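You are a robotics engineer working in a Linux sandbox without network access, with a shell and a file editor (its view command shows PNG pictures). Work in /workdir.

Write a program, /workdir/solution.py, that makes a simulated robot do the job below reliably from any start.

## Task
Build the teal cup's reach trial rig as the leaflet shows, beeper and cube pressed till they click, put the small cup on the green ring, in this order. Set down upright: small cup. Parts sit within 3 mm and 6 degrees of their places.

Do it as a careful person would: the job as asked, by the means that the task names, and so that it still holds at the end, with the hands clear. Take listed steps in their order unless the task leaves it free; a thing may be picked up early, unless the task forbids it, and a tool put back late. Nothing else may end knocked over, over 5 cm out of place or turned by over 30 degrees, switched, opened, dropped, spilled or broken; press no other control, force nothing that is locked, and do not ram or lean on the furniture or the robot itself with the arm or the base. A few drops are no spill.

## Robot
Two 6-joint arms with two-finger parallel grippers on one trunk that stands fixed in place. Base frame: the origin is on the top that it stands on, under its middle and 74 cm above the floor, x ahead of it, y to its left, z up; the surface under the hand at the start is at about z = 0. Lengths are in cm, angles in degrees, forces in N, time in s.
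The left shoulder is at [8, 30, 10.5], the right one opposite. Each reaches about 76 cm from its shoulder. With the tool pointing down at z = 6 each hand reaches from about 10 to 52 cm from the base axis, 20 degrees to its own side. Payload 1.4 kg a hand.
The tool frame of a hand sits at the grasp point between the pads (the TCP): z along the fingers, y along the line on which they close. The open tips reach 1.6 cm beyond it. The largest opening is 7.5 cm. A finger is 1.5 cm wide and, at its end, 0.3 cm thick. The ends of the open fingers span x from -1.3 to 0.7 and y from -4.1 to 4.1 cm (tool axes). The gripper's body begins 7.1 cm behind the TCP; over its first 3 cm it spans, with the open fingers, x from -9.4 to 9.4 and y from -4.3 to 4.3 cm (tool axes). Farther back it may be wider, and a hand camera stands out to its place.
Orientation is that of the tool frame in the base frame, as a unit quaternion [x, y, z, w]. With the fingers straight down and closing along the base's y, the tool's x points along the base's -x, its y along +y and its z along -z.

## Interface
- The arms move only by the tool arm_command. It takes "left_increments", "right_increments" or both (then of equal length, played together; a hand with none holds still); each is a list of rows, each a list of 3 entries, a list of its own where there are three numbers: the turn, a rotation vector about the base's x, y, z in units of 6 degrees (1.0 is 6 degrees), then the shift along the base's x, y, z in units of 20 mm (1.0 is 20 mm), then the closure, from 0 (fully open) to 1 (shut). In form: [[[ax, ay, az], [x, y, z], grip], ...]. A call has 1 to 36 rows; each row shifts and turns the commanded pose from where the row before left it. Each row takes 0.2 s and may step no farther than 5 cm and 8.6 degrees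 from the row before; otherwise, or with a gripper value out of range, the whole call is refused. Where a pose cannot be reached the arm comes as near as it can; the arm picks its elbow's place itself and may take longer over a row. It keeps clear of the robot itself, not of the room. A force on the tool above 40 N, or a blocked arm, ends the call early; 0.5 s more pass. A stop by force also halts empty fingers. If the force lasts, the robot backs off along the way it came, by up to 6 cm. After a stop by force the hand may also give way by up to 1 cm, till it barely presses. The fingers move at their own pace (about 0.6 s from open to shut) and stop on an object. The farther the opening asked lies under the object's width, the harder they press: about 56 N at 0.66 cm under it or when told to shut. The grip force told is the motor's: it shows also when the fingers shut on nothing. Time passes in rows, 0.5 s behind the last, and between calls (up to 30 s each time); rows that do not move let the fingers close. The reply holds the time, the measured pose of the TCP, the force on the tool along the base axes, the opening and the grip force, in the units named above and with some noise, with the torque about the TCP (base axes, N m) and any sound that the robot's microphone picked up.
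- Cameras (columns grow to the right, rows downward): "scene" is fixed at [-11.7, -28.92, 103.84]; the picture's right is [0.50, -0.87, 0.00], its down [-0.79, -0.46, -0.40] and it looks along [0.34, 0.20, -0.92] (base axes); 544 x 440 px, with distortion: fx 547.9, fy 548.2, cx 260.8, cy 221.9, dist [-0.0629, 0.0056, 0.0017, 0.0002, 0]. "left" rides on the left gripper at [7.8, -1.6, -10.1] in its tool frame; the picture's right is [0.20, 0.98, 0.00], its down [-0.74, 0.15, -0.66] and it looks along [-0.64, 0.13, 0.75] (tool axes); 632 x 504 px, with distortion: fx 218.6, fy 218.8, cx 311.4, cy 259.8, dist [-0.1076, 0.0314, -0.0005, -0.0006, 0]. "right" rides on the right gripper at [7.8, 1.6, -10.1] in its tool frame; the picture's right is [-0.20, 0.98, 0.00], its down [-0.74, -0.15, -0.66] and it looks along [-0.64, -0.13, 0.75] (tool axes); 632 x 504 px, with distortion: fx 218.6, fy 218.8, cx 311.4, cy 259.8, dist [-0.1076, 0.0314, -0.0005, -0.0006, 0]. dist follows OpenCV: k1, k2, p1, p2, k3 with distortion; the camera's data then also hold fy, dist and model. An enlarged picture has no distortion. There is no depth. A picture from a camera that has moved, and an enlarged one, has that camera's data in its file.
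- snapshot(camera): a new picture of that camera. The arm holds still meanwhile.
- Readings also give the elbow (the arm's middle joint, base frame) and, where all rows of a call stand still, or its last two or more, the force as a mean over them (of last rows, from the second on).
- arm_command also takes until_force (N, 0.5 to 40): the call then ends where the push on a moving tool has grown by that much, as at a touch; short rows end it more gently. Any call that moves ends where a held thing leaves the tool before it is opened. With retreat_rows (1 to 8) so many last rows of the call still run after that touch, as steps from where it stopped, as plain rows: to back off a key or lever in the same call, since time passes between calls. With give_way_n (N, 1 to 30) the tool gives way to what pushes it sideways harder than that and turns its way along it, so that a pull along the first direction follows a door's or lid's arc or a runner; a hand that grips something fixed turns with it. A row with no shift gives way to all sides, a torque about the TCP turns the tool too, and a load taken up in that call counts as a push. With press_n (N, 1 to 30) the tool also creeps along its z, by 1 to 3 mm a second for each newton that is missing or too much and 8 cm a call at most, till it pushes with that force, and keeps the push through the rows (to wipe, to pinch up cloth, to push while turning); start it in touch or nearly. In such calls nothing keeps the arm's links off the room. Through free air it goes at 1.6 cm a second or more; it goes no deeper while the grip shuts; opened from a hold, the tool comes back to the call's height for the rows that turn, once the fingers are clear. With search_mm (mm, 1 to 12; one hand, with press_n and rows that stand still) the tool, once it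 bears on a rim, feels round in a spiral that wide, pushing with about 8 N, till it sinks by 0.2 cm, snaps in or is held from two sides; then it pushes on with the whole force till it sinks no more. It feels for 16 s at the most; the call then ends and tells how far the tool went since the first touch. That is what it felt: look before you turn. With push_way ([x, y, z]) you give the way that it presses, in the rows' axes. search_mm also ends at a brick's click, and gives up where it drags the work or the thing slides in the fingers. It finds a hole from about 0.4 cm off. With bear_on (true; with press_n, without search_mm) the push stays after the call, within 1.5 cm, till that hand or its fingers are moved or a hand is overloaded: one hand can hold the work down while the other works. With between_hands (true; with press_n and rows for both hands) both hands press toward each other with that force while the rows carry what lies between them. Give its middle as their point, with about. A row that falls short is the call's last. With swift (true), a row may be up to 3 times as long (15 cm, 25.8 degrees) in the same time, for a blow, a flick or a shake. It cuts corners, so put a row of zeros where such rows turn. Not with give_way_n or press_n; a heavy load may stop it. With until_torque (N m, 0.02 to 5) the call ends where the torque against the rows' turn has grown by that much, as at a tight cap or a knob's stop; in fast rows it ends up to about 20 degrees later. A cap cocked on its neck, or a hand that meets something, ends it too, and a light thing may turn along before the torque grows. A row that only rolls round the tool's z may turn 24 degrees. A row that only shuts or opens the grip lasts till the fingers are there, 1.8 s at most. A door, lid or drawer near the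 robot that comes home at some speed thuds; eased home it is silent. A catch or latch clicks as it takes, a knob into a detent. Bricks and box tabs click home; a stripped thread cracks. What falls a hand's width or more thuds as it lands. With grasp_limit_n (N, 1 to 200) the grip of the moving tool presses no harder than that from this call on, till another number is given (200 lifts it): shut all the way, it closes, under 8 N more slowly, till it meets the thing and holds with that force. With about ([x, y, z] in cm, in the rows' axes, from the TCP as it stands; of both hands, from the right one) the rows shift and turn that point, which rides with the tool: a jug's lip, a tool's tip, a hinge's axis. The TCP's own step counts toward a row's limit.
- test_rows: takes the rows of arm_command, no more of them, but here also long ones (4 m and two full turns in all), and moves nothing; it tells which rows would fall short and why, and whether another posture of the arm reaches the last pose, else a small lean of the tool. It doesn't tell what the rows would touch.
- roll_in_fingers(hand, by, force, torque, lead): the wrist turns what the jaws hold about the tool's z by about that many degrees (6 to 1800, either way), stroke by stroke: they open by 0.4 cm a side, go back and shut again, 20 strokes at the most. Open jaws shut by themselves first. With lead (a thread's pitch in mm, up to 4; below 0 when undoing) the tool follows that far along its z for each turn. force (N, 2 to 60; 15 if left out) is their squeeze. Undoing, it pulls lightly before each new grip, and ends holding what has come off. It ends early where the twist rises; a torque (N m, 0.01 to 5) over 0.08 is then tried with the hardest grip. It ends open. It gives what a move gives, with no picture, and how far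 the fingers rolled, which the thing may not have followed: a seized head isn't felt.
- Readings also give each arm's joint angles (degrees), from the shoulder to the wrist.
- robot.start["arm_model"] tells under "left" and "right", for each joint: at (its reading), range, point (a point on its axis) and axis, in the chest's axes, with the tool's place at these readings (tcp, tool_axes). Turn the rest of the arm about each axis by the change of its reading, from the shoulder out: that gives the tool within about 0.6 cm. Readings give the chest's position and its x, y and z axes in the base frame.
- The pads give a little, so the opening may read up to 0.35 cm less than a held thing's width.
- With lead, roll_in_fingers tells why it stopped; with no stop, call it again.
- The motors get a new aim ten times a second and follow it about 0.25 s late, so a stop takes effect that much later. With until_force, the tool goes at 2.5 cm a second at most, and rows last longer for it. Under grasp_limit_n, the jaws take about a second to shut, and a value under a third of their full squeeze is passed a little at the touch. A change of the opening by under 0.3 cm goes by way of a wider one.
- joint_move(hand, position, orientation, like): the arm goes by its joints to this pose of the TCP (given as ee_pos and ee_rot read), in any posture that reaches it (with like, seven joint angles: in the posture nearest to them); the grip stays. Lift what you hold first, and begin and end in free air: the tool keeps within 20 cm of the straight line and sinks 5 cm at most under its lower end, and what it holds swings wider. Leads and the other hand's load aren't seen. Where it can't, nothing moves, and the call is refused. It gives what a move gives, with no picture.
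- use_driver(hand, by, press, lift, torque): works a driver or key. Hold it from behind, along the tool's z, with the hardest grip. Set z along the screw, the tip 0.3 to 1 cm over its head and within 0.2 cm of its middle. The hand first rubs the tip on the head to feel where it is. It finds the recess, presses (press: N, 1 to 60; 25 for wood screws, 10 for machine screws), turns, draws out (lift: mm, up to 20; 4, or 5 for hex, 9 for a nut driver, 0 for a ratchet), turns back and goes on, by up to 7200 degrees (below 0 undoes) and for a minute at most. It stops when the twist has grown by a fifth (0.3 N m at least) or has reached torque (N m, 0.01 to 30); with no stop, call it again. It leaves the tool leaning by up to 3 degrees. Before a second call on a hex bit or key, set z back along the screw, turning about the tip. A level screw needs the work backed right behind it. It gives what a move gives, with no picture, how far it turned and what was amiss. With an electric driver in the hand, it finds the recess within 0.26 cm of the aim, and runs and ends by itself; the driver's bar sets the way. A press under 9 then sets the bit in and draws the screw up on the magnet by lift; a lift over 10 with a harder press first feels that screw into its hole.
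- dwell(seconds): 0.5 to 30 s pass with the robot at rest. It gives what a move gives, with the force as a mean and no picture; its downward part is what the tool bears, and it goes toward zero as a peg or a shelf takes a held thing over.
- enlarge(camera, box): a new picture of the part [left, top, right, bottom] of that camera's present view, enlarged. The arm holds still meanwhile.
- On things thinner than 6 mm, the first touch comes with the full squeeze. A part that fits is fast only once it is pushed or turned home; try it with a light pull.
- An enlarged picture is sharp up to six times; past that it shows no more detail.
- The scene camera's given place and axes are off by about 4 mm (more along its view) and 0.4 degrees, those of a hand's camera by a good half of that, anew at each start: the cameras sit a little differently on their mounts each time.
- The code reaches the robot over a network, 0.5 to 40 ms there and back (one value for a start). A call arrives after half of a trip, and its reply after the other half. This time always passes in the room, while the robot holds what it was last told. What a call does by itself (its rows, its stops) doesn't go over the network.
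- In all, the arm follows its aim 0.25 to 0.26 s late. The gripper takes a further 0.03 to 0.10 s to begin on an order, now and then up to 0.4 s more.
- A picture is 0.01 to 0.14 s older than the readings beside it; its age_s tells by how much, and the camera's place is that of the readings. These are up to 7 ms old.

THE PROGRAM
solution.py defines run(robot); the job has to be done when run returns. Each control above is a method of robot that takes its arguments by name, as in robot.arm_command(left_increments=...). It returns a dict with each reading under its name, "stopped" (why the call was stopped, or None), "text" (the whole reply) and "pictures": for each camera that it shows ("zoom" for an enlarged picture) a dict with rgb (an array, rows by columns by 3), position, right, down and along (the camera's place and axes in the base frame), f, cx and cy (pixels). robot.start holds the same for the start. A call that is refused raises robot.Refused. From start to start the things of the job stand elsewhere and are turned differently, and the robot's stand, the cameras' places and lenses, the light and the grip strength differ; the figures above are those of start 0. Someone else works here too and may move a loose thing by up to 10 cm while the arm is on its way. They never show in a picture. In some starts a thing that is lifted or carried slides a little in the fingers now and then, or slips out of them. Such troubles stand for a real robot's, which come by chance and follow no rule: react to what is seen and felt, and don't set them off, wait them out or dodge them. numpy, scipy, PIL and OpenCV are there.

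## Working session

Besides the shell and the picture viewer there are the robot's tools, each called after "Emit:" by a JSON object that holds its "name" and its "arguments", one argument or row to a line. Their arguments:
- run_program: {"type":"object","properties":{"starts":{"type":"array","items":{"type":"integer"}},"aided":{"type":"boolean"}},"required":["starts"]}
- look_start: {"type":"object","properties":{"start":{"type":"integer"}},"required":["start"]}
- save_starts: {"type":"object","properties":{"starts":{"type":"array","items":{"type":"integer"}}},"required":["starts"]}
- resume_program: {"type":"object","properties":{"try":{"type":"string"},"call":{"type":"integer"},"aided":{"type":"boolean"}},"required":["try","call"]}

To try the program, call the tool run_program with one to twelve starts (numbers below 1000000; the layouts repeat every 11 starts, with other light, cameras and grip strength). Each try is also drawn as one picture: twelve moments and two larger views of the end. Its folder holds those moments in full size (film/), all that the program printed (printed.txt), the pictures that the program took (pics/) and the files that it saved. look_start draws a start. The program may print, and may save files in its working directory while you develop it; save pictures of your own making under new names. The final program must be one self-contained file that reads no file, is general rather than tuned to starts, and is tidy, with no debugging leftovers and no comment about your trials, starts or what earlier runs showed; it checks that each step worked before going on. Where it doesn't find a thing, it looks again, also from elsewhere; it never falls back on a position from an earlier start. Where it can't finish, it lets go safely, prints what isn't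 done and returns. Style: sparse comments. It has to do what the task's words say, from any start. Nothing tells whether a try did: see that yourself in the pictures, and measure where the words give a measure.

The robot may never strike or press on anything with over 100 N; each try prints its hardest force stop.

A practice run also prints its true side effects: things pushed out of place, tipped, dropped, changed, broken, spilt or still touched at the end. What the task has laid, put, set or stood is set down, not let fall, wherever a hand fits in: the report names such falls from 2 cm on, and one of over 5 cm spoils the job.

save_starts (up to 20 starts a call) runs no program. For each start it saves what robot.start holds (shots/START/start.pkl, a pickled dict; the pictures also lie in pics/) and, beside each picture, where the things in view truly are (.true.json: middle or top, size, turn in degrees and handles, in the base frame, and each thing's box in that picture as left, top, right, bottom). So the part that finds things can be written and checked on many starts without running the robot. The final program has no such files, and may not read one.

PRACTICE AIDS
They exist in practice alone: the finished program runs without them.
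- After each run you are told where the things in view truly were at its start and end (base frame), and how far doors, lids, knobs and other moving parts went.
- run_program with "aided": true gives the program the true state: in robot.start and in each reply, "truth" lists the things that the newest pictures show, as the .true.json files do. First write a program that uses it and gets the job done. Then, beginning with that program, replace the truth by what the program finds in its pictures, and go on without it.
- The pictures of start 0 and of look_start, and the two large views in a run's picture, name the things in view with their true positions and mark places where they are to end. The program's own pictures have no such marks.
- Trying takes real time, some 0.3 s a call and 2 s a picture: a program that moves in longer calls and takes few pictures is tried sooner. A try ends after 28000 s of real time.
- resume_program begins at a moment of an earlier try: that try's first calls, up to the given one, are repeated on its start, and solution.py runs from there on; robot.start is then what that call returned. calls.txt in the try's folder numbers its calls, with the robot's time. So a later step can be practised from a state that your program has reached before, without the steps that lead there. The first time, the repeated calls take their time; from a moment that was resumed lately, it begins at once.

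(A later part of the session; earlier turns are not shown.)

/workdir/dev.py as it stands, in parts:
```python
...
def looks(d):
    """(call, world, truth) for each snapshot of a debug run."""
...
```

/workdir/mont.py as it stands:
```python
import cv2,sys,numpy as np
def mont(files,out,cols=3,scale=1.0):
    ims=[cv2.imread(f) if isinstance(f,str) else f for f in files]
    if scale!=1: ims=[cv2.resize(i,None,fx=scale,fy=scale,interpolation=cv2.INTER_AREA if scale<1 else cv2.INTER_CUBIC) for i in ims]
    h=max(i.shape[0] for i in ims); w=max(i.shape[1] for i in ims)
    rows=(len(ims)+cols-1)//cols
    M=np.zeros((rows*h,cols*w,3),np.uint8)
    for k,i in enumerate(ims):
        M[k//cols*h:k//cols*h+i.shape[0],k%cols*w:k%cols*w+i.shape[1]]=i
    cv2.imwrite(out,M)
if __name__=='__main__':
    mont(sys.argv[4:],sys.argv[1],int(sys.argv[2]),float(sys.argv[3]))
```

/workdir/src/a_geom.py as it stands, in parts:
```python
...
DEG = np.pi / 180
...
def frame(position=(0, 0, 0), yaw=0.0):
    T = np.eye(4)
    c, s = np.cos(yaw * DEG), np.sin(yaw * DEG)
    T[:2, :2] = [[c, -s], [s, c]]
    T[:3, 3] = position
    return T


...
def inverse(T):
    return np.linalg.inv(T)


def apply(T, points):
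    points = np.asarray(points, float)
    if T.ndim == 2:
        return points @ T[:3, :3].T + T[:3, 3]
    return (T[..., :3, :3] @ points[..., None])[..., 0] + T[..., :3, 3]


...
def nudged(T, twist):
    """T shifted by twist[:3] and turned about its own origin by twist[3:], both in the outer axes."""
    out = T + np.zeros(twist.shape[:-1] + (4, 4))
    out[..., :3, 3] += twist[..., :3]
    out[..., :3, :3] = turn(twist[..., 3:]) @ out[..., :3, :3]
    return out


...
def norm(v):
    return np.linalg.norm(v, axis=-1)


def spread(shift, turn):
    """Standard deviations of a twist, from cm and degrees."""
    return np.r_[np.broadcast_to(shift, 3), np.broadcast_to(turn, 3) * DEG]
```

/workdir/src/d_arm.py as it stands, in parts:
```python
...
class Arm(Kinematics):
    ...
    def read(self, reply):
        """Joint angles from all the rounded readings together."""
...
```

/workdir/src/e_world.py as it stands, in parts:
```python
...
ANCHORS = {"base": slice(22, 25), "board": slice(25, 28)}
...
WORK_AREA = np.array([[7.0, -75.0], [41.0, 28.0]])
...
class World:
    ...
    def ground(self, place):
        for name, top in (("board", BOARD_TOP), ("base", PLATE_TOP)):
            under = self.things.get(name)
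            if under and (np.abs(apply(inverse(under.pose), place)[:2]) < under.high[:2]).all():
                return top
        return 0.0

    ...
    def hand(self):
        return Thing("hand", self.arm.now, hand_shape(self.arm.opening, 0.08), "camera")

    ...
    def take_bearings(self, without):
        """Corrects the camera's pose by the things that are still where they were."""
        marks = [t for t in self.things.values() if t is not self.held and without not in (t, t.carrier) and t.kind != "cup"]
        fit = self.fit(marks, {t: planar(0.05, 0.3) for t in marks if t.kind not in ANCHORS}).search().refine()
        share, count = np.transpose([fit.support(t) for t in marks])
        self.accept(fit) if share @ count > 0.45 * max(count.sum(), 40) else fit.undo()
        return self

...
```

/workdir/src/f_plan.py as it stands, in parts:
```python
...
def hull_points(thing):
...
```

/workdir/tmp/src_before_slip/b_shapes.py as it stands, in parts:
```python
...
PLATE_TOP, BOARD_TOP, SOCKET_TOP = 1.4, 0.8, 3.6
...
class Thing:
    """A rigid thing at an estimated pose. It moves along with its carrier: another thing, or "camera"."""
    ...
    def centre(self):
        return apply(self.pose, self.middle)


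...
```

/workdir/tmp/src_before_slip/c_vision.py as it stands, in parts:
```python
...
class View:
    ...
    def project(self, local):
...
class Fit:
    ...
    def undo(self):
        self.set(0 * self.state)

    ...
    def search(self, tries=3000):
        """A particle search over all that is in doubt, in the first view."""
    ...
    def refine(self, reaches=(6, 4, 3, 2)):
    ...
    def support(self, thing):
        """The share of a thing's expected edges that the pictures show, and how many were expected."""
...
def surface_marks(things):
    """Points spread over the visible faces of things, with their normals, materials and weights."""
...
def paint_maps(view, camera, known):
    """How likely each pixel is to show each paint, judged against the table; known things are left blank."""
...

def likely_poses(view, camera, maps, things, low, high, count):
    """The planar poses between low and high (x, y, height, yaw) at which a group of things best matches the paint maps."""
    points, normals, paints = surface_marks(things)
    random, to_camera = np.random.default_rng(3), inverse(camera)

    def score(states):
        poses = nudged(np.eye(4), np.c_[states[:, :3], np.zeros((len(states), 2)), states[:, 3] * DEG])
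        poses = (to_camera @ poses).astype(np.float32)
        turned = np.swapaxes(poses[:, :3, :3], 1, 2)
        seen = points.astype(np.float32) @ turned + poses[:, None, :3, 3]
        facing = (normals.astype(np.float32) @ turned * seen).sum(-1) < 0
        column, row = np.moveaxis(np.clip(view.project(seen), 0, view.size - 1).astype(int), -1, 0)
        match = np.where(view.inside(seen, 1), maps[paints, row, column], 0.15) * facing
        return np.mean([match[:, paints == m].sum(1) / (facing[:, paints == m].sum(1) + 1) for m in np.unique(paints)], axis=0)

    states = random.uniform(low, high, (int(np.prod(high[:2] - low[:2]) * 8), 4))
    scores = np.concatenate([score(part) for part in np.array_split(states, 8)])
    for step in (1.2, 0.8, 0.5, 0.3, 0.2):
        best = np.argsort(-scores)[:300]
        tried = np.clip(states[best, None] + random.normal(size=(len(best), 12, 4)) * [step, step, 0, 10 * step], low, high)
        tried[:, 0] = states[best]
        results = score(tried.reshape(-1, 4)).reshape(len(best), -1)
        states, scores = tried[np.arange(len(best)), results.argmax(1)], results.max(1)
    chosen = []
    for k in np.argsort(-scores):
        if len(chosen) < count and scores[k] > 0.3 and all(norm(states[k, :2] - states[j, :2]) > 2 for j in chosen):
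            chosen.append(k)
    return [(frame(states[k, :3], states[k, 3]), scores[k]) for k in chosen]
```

```bash
cd /workdir; python3 - <<'E'
p='src/c_vision.py'; s=open(p).read()
i=s.index('def likely_poses')
s=s[:i]+'''def likely_poses(view, camera, maps, things, low, high, count):
    """The planar poses between low and high (x, y, height, yaw) at which a group of things best matches the paint maps.

    A single thing's paint must also end at its outline.
    """
    points, normals, paints = surface_marks(things)
    random, to_camera = np.random.default_rng(3), inverse(camera)
    first = things[0]
    signs = np.stack(np.meshgrid(*[[-1, 0, 1]] * 3), -1).reshape(-1, 3)
    halo = first.middle + signs[norm(signs) > 1] * ((first.high - first.low) / 2 + 0.35)
    marks = np.vstack([points, apply(first.pose, halo)]).astype(np.float32)
    any_paint = maps[np.unique(paints)].max(0)

    def score(states):
        poses = to_camera @ nudged(np.eye(4), np.c_[states[:, :3], np.zeros((len(states), 2)), states[:, 3] * DEG])
        turned = np.swapaxes(poses[:, :3, :3], 1, 2).astype(np.float32)
        seen = marks @ turned + poses[:, None, :3, 3].astype(np.float32)
        column, row = np.moveaxis(np.clip(view.project(seen), 0, view.size - 1).astype(int), -1, 0)
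        inside, n = view.inside(seen, 1), len(points)
        facing = (normals.astype(np.float32) @ turned * seen[:, :n]).sum(-1) < 0
        match = np.where(inside[:, :n], maps[paints, row[:, :n], column[:, :n]], 0.15) * facing
        total = np.mean([match[:, paints == m].sum(1) / (facing[:, paints == m].sum(1) + 1) for m in np.unique(paints)], axis=0)
        if len(things) == 1:
            eye = inverse(poses @ first.pose)[:, None, :3, 3]
            a, b = (first.low - eye) / (halo - eye), (first.high - eye) / (halo - eye)
            clear = np.minimum(a, b).max(-1) > np.maximum(a, b).min(-1)
            spill = np.where(inside[:, n:], any_paint[row[:, n:], column[:, n:]], 0.5) * clear
            total *= 1 - 0.6 * (spill.sum(1) + 1) / (clear.sum(1) + 2)
        return total

    states = random.uniform(low, high, (int(np.prod(high[:2] - low[:2]) * 8), 4))
    scores = np.concatenate([score(part) for part in np.array_split(states, 8)])
    for step in (1.2, 0.8, 0.5, 0.3, 0.2, 0.15):
        best = np.argsort(-scores)[:300]
        tried = np.clip(states[best, None] + random.normal(size=(len(best), 12, 4)) * [step, step, 0, 10 * step], low, high)
        tried[:, 0] = states[best]
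        results = score(tried.reshape(-1, 4)).reshape(len(best), -1)
        states, scores = tried[np.arange(len(best)), results.argmax(1)], results.max(1)
    chosen = []
    for k in np.argsort(-scores):
        if len(chosen) < count and scores[k] > 0.25 and all(norm(states[k, :2] - states[j, :2]) > 2 for j in chosen):
            chosen.append(k)
    return [(frame(states[k, :3], states[k, 3]), scores[k]) for k in chosen]
'''
open(p,'w').write(s)
E
cat > t33.py <<'E'
from dev import *
def rest(name,tilt):
    t=Thing(name,nudged(np.eye(4),np.array([0,0,0,0,tilt*DEG,0]))); P=apply(t.pose,hull_points(t))
    t.pose=frame((*-t.centre[:2],-P[:,2].min()))@t.pose; return t
for d,calls,tilts in (('017_start41',(45,47,49,53,57),(0,90)),('018_start109',(44,46,48,50),(0,90,65,45))):
  for c,s,make,truth in looks('runs/'+d):
    if c not in calls: continue
    w=make(); post=w.things['post 2']; w.take_bearings(post)
    tr=[t for t in truth if 'post' in t['name'] and t['tilt']>5]
    others=[t for t in w.things.values() if t is not post and t.kind not in ANCHORS]
    maps=paint_maps(w.views[0],w.camera,others+[w.hand()]); bounds=np.c_[WORK_AREA,[0,PLATE_TOP],[-180,180]]
    print(d,c,[(t['centre'],t['tilt']) for t in tr])
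    for tilt in tilts:
        R=rest('post',tilt); L=likely_poses(w.views[0],w.camera,maps,[R],*bounds,4); out=[]
        for p,v in L:
            p[2,3]=w.ground(p[:3,3]); post.pose=p@R.pose
            fit=w.fit([post],{post:spread([.8,.8,.3],[3,3,6])}).search().refine(); out.append(f'{post.centre[0]:.0f},{post.centre[1]:.0f} {v:.2f}/{fit.support(post)[0]:.2f}'); fit.undo()
        print('   ',tilt,' | '.join(out))
E
OMP_NUM_THREADS=1 python3 t33.py
```

```text
017_start41 45 [([23.9, -44.5, 2.4], 90)]
    0 38,-48 0.60/0.10 | 25,-42 0.58/0.10 | 42,-20 0.56/0.11 | 22,-44 0.56/0.34
    90 24,-44 0.75/0.68 | 27,-41 0.67/0.43 | 30,-36 0.63/0.40 | 27,-35 0.59/0.06
017_start41 47 [([23.9, -44.5, 2.4], 90)]
    0 25,-40 0.60/0.09 | 25,-37 0.58/0.09 | 25,-42 0.53/0.14 | 25,-40 0.50/0.28
    90 24,-44 0.70/0.74 | 28,-34 0.63/0.09 | 29,-36 0.63/0.04 | 25,-44 0.59/0.65
017_start41 49 [([23.9, -44.5, 2.4], 90)]
    0 41,-46 0.59/0.13 | 27,-39 0.55/0.26 | 26,-36 0.54/0.17 | 26,-37 0.51/0.17
    90 24,-44 0.67/0.62 | 30,-37 0.59/0.29 | 28,-39 0.53/0.02 | 30,-34 0.52/0.12
017_start41 53 [([23.9, -44.5, 2.4], 90)]
    0 25,-40 0.58/0.11 | 38,-15 0.58/0.00 | 24,-43 0.57/0.27 | 42,-21 0.57/0.12
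    90 24,-44 0.75/0.68 | 26,-41 0.67/0.47 | 30,-36 0.64/0.39 | 30,-34 0.60/0.24
017_start41 57 [([23.9, -44.5, 2.4], 90)]
    0 41,-47 0.58/0.15 | 27,-39 0.56/0.09 | 26,-36 0.54/0.13 | 26,-38 0.49/0.08
    90 24,-44 0.62/0.63 | 30,-38 0.58/0.26 | 29,-37 0.55/0.13 | 43,-53 0.54/0.13
018_start109 44 [([27.4, 9.8, 4.9], 55)]
    0 41,23 0.72/0.09 | 40,12 0.69/0.04 | 39,20 0.67/0.02 | 39,10 0.66/0.11
    90 29,11 0.48/0.26 | 29,11 0.42/0.22 | 25,12 0.35/0.05 | 25,13 0.35/0.06
    65 29,10 0.50/0.44 | 41,8 0.44/0.03 | 40,19 0.39/0.06 | 41,10 0.39/0.03
    45 42,9 0.71/0.18 | 42,22 0.69/0.11 | 41,20 0.61/0.08 | 29,10 0.59/0.65
018_start109 46 [([27.4, 9.8, 4.9], 55)]
    0 41,19 0.74/0.04 | 43,4 0.71/0.14 | 39,8 0.66/0.07 | 43,16 0.62/0.08
    90 29,11 0.35/0.35 | 29,12 0.32/0.18 | 25,11 0.29/0.10 | 28,16 0.28/0.36
    65 29,10 0.43/0.50 | 40,11 0.37/0.00 | 29,12 0.34/0.46 | 39,-4 0.33/0.02
    45 42,26 0.57/0.07 | 41,23 0.54/0.07 | 42,10 0.54/0.01 | 42,1 0.53/0.08
018_start109 48 [([27.4, 9.8, 4.9], 55)]
    0 40,23 0.73/0.12 | 38,21 0.69/0.06 | 41,11 0.69/0.12 | 40,5 0.68/0.06
    90 41,-2 0.43/0.06 | 41,5 0.39/0.10 | 41,13 0.39/0.02 | 41,10 0.39/0.00
    65 43,-1 0.69/0.21 | 41,23 0.65/0.21 | 42,12 0.62/0.14 | 42,8 0.60/0.10
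    45 42,-4 0.80/0.15 | 41,23 0.79/0.18 | 41,-1 0.76/0.08 | 42,0 0.74/0.25
018_start109 50 [([27.4, 9.8, 4.9], 55)]
    0 42,21 0.75/0.09 | 39,9 0.70/0.11 | 40,18 0.69/0.04 | 42,3 0.63/0.05
    90 29,10 0.37/0.41 | 28,13 0.34/0.11 | 26,11 0.32/0.10 | 41,2 0.30/0.02
    65 29,10 0.45/0.48 | 41,2 0.39/0.04 | 29,11 0.38/0.50 | 40,12 0.37/0.00
    45 42,1 0.59/0.17 | 41,23 0.57/0.07 | 42,27 0.57/0.15 | 29,9 0.56/0.57
```

```bash
cd /workdir && ls && wc -l src/*.py && cat build.sh && cat src/a_geom.py src/b_shapes.py
```

```text
__pycache__
build.sh
debug.py
dev.py
dims.json
dims.py
exp_head.py
kin.py
mont.py
pics
rect.py
runs
sec.sh
shots
solution.py
src
start0
stat.py
t1.py
t10.py
t11.py
t12.py
t13.py
t14.py
t15.py
t16.py
t17.py
t18.py
t19.py
t2.py
t20.py
t21.py
t22.py
t23.py
t24.py
t25.py
t26.py
t27.py
t28.py
t29.py
t3.py
t30.py
t31.py
t32.py
t33.py
t4.py
t5.py
t6.py
t7.py
t8.py
t9.py
tmp
   94 src/a_geom.py
  214 src/b_shapes.py
  319 src/c_vision.py
  188 src/d_arm.py
  175 src/e_world.py
  115 src/f_plan.py
  420 src/g_job.py
 1525 total
#!/bin/bash
# ./build.sh [debug [STOP_AFTER]]
cd /workdir; cat src/[a-z]_*.py > solution.py
if [ "$1" = debug ]; then printf '\nVERBOSE = True\nSTOP_AFTER = "%s"\n' "$2" >> solution.py; cat debug.py >> solution.py; fi
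python3 -m py_compile solution.py && wc -l solution.py
"""Builds the reach trial rig with the right arm, guided by model fits in its hand camera's pictures."""
from dataclasses import dataclass

import cv2
import numpy as np
from scipy.ndimage import maximum_filter1d
from scipy.spatial import ConvexHull
from scipy.spatial.transform import Rotation

DEG = np.pi / 180
UP = np.array([0.0, 0.0, 1.0])


class Trouble(Exception):
    """A step did not work out."""


class Lost(Exception):
    """A thing can't be got at any more."""


# ---------------------------------------------------------------- geometry

def frame(position=(0, 0, 0), yaw=0.0):
    T = np.eye(4)
    c, s = np.cos(yaw * DEG), np.sin(yaw * DEG)
    T[:2, :2] = [[c, -s], [s, c]]
    T[:3, 3] = position
    return T


def tool_frame(position, yaw=0.0, lean=0.0, roll=0.0):
    """Fingers down; a positive lean swings their tips away from the camera's side."""
    T = frame(position)
    T[:3, :3] = Rotation.from_euler("ZYX", [yaw, -lean, roll], degrees=True).as_matrix() * [-1, 1, -1]
    return T


def inverse(T):
    return np.linalg.inv(T)


def apply(T, points):
    points = np.asarray(points, float)
    if T.ndim == 2:
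        return points @ T[:3, :3].T + T[:3, 3]
    return (T[..., :3, :3] @ points[..., None])[..., 0] + T[..., :3, 3]


def turn(vector):
    """Rotation matrices for rotation vectors."""
    angle = norm(vector)[..., None, None] + 1e-12
    K = np.cross(np.eye(3), vector[..., None, :]) / angle
    return np.eye(3) + np.sin(angle) * K + (1 - np.cos(angle)) * K @ K


def nudged(T, twist):
    """T shifted by twist[:3] and turned about its own origin by twist[3:], both in the outer axes."""
    out = T + np.zeros(twist.shape[:-1] + (4, 4))
    out[..., :3, 3] += twist[..., :3]
    out[..., :3, :3] = turn(twist[..., 3:]) @ out[..., :3, :3]
    return out


def twist_between(A, B):
    R = B[..., :3, :3] @ np.swapaxes(A[..., :3, :3], -1, -2)
    vector = Rotation.from_matrix(R.reshape(-1, 3, 3)).as_rotvec().reshape(R.shape[:-1])
    return np.concatenate([B[..., :3, 3] - A[..., :3, 3], vector], -1)


def raised(T, height):
    return frame((0, 0, height)) @ T


def yaw_of(T):
    return np.arctan2(T[1, 0], T[0, 0]) / DEG


def tilt_of(T):
    return np.arccos(np.clip(T[2, 2], -1, 1)) / DEG


def wrap(angle, period=360.0):
    return (angle + period / 2) % period - period / 2


def norm(v):
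    return np.linalg.norm(v, axis=-1)


def spread(shift, turn):
    """Standard deviations of a twist, from cm and degrees."""
    return np.r_[np.broadcast_to(shift, 3), np.broadcast_to(turn, 3) * DEG]


# ---------------------------------------------------------------- shapes

PAINT = dict(
    wood=(205, 165, 100), board=(170, 125, 75), plate=(128, 125, 125), dark=(48, 46, 46), green=(55, 135, 55),
    blue=(50, 80, 180), white=(200, 195, 190), orange=(215, 100, 35), metal=(185, 175, 165), slot=(95, 88, 82),
    teal=(58, 122, 106), yellow=(215, 185, 7), lining=(170, 165, 155), hand=(48, 46, 46))
MATERIAL = {name: k for k, name in enumerate(PAINT)}
TONE_AXES = np.array([[0.2, 0.2, 0.2], [1.0, -1.0, 0.0], [0.45, 0.45, -0.9]], np.float32)


def tone(rgb):
    """Log brightness and two log colour ratios: differences of these don't depend on the light."""
    return np.log(np.asarray(rgb, np.float32) + 10) @ TONE_AXES.T


TONES = tone(list(PAINT.values()))


class Block:
    """A convex solid, given by its corners."""

    def __init__(self, corners, paint):
        self.corners = np.asarray(corners, float)
        self.material = MATERIAL[paint]
        self.planes = np.unique(ConvexHull(self.corners).equations.round(6), axis=0)

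    def hit(self, origin, rays):
        rate = rays @ self.planes[:, :3].T
        rate[np.abs(rate) < 1e-9] = 1e-9
        t = -(self.planes[:, :3] @ origin + self.planes[:, 3]) / rate
        entry = np.where(rate < 0, t, -np.inf)
        face, near = entry.argmax(1), entry.max(1)
        met = (near > 0) & (near < np.where(rate > 0, t, np.inf).min(1))
        return np.where(met, near, np.inf), self.planes[face, :3]

    def edges(self, eye, step):
        on = np.abs(self.corners @ self.planes[:, :3].T + self.planes[:, 3]) < 1e-4
        pairs = np.argwhere(np.triu(on.astype(int) @ on.T >= 2, 1))
        return [line(self.corners[i], self.corners[j], step) for i, j in pairs]


class Tube:
    """An upright tube, or a cylinder if it has no bore."""

    def __init__(self, x, y, bore, radius, z0, z1, paint):
        self.centre = np.array([x, y, 0.0])
        self.bore, self.radius, self.z0, self.z1 = bore, radius, z0, z1
        self.material = MATERIAL[paint]
        self.corners = np.array([[x + a, y + b, z] for a in (-radius, radius) for b in (-radius, radius) for z in (z0, z1)])

    def hit(self, origin, rays):
        o = origin - self.centre
        best, normal = np.full(len(rays), np.inf), np.zeros_like(rays)
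        a, b = (rays[:, :2] ** 2).sum(1) + 1e-12, rays[:, :2] @ o[:2]
        for radius, side in ((self.radius, 1), (self.bore, -1)):
            if radius > 0:
                root = b * b - a * (o[:2] @ o[:2] - radius ** 2)
                t = (-b - side * np.sqrt(np.abs(root))) / a
                p = o + t[:, None] * rays
                met = (root > 0) & (t > 0) & (t < best) & (p[:, 2] > self.z0) & (p[:, 2] < self.z1)
                best[met], normal[met] = t[met], p[met] * [1, 1, 0] * side / radius
        for z, side in ((self.z1, 1), (self.z0, -1)):
            t = (z - o[2]) / np.where(np.abs(rays[:, 2]) < 1e-9, 1e-9, rays[:, 2])
            r = norm(o[:2] + t[:, None] * rays[:, :2])
            met = (t > 0) & (t < best) & (r >= self.bore) & (r <= self.radius)
            best[met], normal[met] = t[met], UP * side
        return best, normal

    def edges(self, eye, step):
        out = []
        for radius in filter(None, (self.bore, self.radius)):
            a = np.linspace(0, 2 * np.pi, max(16, int(2 * np.pi * radius / step)), endpoint=False)
            outward = np.c_[np.cos(a), np.sin(a), 0 * a]
            out += [(self.centre + radius * outward + UP * z, np.cross(UP, outward)) for z in (self.z0, self.z1)]
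        to_eye = (eye - self.centre)[:2]
        if norm(to_eye) > self.radius:
            for side in (1, -1):
                a = np.arctan2(to_eye[1], to_eye[0]) + side * np.arccos(self.radius / norm(to_eye))
                p = self.centre + self.radius * np.array([np.cos(a), np.sin(a), 0])
                out.append(line(p + UP * self.z0, p + UP * self.z1, step))
        return out


class Band(Tube):
    """A tube whose edges are too faint to be measured."""

    def edges(self, eye, step):
        return []


class Ring(Tube):
    """A level ring of round wire."""

    def __init__(self, x, y, z, radius, wire, paint):
        super().__init__(x, y, radius - wire, radius + wire, z - wire, z + wire, paint)
        self.middle, self.core, self.wire = np.array([x, y, z]), radius, wire

    def hit(self, origin, rays):
        t, normal = super().hit(origin, rays)
        near = np.flatnonzero(np.isfinite(t))
        for _ in range(14):
            p = origin + t[near, None] * rays[near] - self.middle
            out = p - p * [1, 1, 0] * self.core / norm(p[:, :2])[:, None]
            t[near] += norm(out) - self.wire
        normal[near] = out / norm(out)[:, None]
        t[near[norm(out) > self.wire + 0.002]] = np.inf
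        return t, normal

    def edges(self, eye, step):
        a = np.linspace(0, 2 * np.pi, int(2 * np.pi * self.core / step), endpoint=False)
        outward = np.c_[np.cos(a), np.sin(a), 0 * a]
        core, along = self.middle + self.core * outward, np.cross(UP, outward)
        across = np.cross(core - eye, along)
        return [(core + side * self.wire * across / norm(across)[:, None], along) for side in (-1, 1)]


def line(a, b, step):
    length = norm(b - a)
    count = max(1, int(round(length / step * min(1.0, (4.0 / length) ** 0.35))))
    if length < 0.2:
        count = 0
    shares = (np.arange(count) + 1.0) / (count + 1)
    return a + shares[:, None] * (b - a), np.tile((b - a) / length, (count, 1))


def box(x, y, size_x, size_y, z0, z1, paint):
    return Block([[x + a * size_x / 2, y + b * size_y / 2, z] for a in (-1, 1) for b in (-1, 1) for z in (z0, z1)], paint)


def collar(x, y, inner, outer, z0, z1, paint):
    wall, middle = (outer - inner) / 2, (outer + inner) / 4
    return ([box(x + s * middle, y, wall, outer, z0, z1, paint) for s in (-1, 1)]
            + [box(x, y + s * middle, outer, wall, z0, z1, paint) for s in (-1, 1)])


# Every thing has its origin in the middle of its underside; lengths are in cm.
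PLATE_TOP, BOARD_TOP, SOCKET_TOP = 1.4, 0.8, 3.6
POST_X, POST_Y, POST_LENGTH = 8.0, 5.5, 11.0
BEEPER_SEAT, CUP_SEAT = (-6.0, -2.0), (4.0, -2.5)
KIT = {"post 1": (-8.5, -0.5), "post 2": (-2.0, -0.5), "cube": (3.5, -0.5), "beeper": (10.0, -0.5),
       "screen": (0.0, 6.0), "rail": (-1.0, -7.5)}
SHAPES = {
    "base": [box(0, 0, 21.92, 15.9, 0, PLATE_TOP, "plate"),
             Tube(*BEEPER_SEAT, 2.06, 2.44, PLATE_TOP, 2.0, "dark"),
             Ring(*CUP_SEAT, 1.63, 4.01, 0.31, "green"),
             *[b for s in (-1, 1) for b in collar(s * POST_X, POST_Y, 2.2, 3.06, PLATE_TOP, SOCKET_TOP, "dark")],
             *[box(s * POST_X, POST_Y, 2.2, 2.2, PLATE_TOP, 1.45, "dark") for s in (-1, 1)]],
    "board": [box(0, 0, 24.96, 18.0, 0, BOARD_TOP, "board"),
              *[b for post in ("post 1", "post 2") for b in collar(*KIT[post], 2.36, 3.02, BOARD_TOP, 2.0, "board")],
              *[box(s * 5, KIT["screen"][1] + t * 0.7, 1.95, 0.8, BOARD_TOP, 2.4, "board") for s in (-1, 1) for t in (-1, 1)]],
    "beeper": [Tube(0, 0, 0, 1.96, 0, 2.34, "blue"), Tube(0, 0, 0, 1.39, 2.34, 2.37, "white")],
    "post": [box(0, 0, 0.8, 0.8, 0, POST_LENGTH - 0.02, "slot"), box(0, 0, 0.8, 0.8, POST_LENGTH - 0.02, POST_LENGTH, "metal"),
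             *[box(a * 0.65, b * 0.65, 0.66, 0.66, 0, POST_LENGTH, "metal") for a in (-1, 1) for b in (-1, 1)]],
    "screen": [box(0, 0, 14.93, 0.43, 0.02, 7.56, "orange")],
    "rail": [box(0, 0, 18.93, 2.85, 1.03, 1.8, "dark"), box(0, 0, 0.95, 0.95, 1.8, 3.0, "dark"),
             *[box(s * 8.025, 0, 2.88, 2.85, 0, 1.03, "dark") for s in (-1, 1)]],
    "cube": [box(0, 0, 3.6, 3.6, 0, 3.58, "white"), box(0, 0, 3.62, 2.56, 0.48, 3.04, "dark"), box(0, 0, 2.56, 3.62, 0.48, 3.04, "dark")],
    "cup": [Band(0, 0, 3.18, 3.31, 0, 3.03, "teal"), Tube(0, 0, 3.2, 3.312, 0.22, 0.38, "white"),
            Tube(0, 0, 3.18, 3.33, 3.03, 5.68, "yellow"), Tube(0, 0, 3.18, 3.31, 5.68, 8.08, "teal"),
            Tube(0, 0, 3.16, 3.18, 0.2, 6.85, "lining"), Band(0, 0, 0, 3.16, 0.15, 0.3, "lining")],
}


# Sections of a finger in the tool frame: z, x of its front and back, y of its inside and outside from the jaw's plane.
FINGER = np.array([[1.56, 0.55, -0.5, 0.02, 0.26], [-1.13, 0.57, -3.0, 0.165, 0.78], [-5.2, 0.58, -7.0, 0.39, 2.42],
                   [-7.1, 0.58, -7.0, 0.39, 2.42]])


def hand_shape(opening, margin=0.0, paint="hand"):
    """The gripper in its tool frame: two tapered fingers, the body and the motor."""
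    solids = [Block([[x, side * (opening / 2 + y), z + margin] for z, front, back, inner, outer in FINGER[k:k + 2]
                     for x in (front + margin, back - margin) for y in (inner - margin, outer + margin)], paint)
              for side in (-1, 1) for k in range(3)]
    return solids + [box(-4.1, 0, 10.6, 2 * max(4.8, opening / 2 + 2.6), -9.5, -6.0, "hand"), box(-4.4, 0, 6.6, 6.6, -18, -9.5, "hand")]


class Thing:
    """A rigid thing at an estimated pose. It moves along with its carrier: another thing, or "camera"."""

    def __init__(self, name, pose, solids=None, carrier=None):
        self.name, self.kind, self.pose, self.carrier = name, name.split()[0], pose, carrier
        self.solids = solids or SHAPES[self.kind]
        corners = np.vstack([s.corners for s in self.solids])
        self.low, self.high = corners.min(0), corners.max(0)
        self.middle, self.radius = (self.low + self.high) / 2, norm(self.high - self.low) / 2

    @property
    def place(self):
        return self.pose[:3, 3]

    @property
    def centre(self):
        return apply(self.pose, self.middle)


def cast(things, origin, rays):
    """Distance, material, normal and owner of what each unit ray meets first; the table lies behind it all."""
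    distance = np.where(rays[:, 2] < -1e-3, -origin[2] / np.minimum(rays[:, 2], -1e-3), 1e3)
    material, owner = np.full(len(rays), MATERIAL["wood"]), np.full(len(rays), -1)
    normal = np.tile(UP, (len(rays), 1))
    for k, thing in enumerate(things):
        near = np.flatnonzero(norm(np.cross(rays, thing.centre - origin)) < thing.radius + 0.1)
        if not len(near):
            continue
        R = thing.pose[:3, :3]
        local_origin, local_rays = (origin - thing.place) @ R, rays[near] @ R
        for solid in thing.solids:
            t, n = solid.hit(local_origin, local_rays)
            met = t < distance[near]
            at = near[met]
            distance[at], material[at], normal[at], owner[at] = t[met], solid.material, n[met] @ R.T, k
    return distance, material, normal, owner
```

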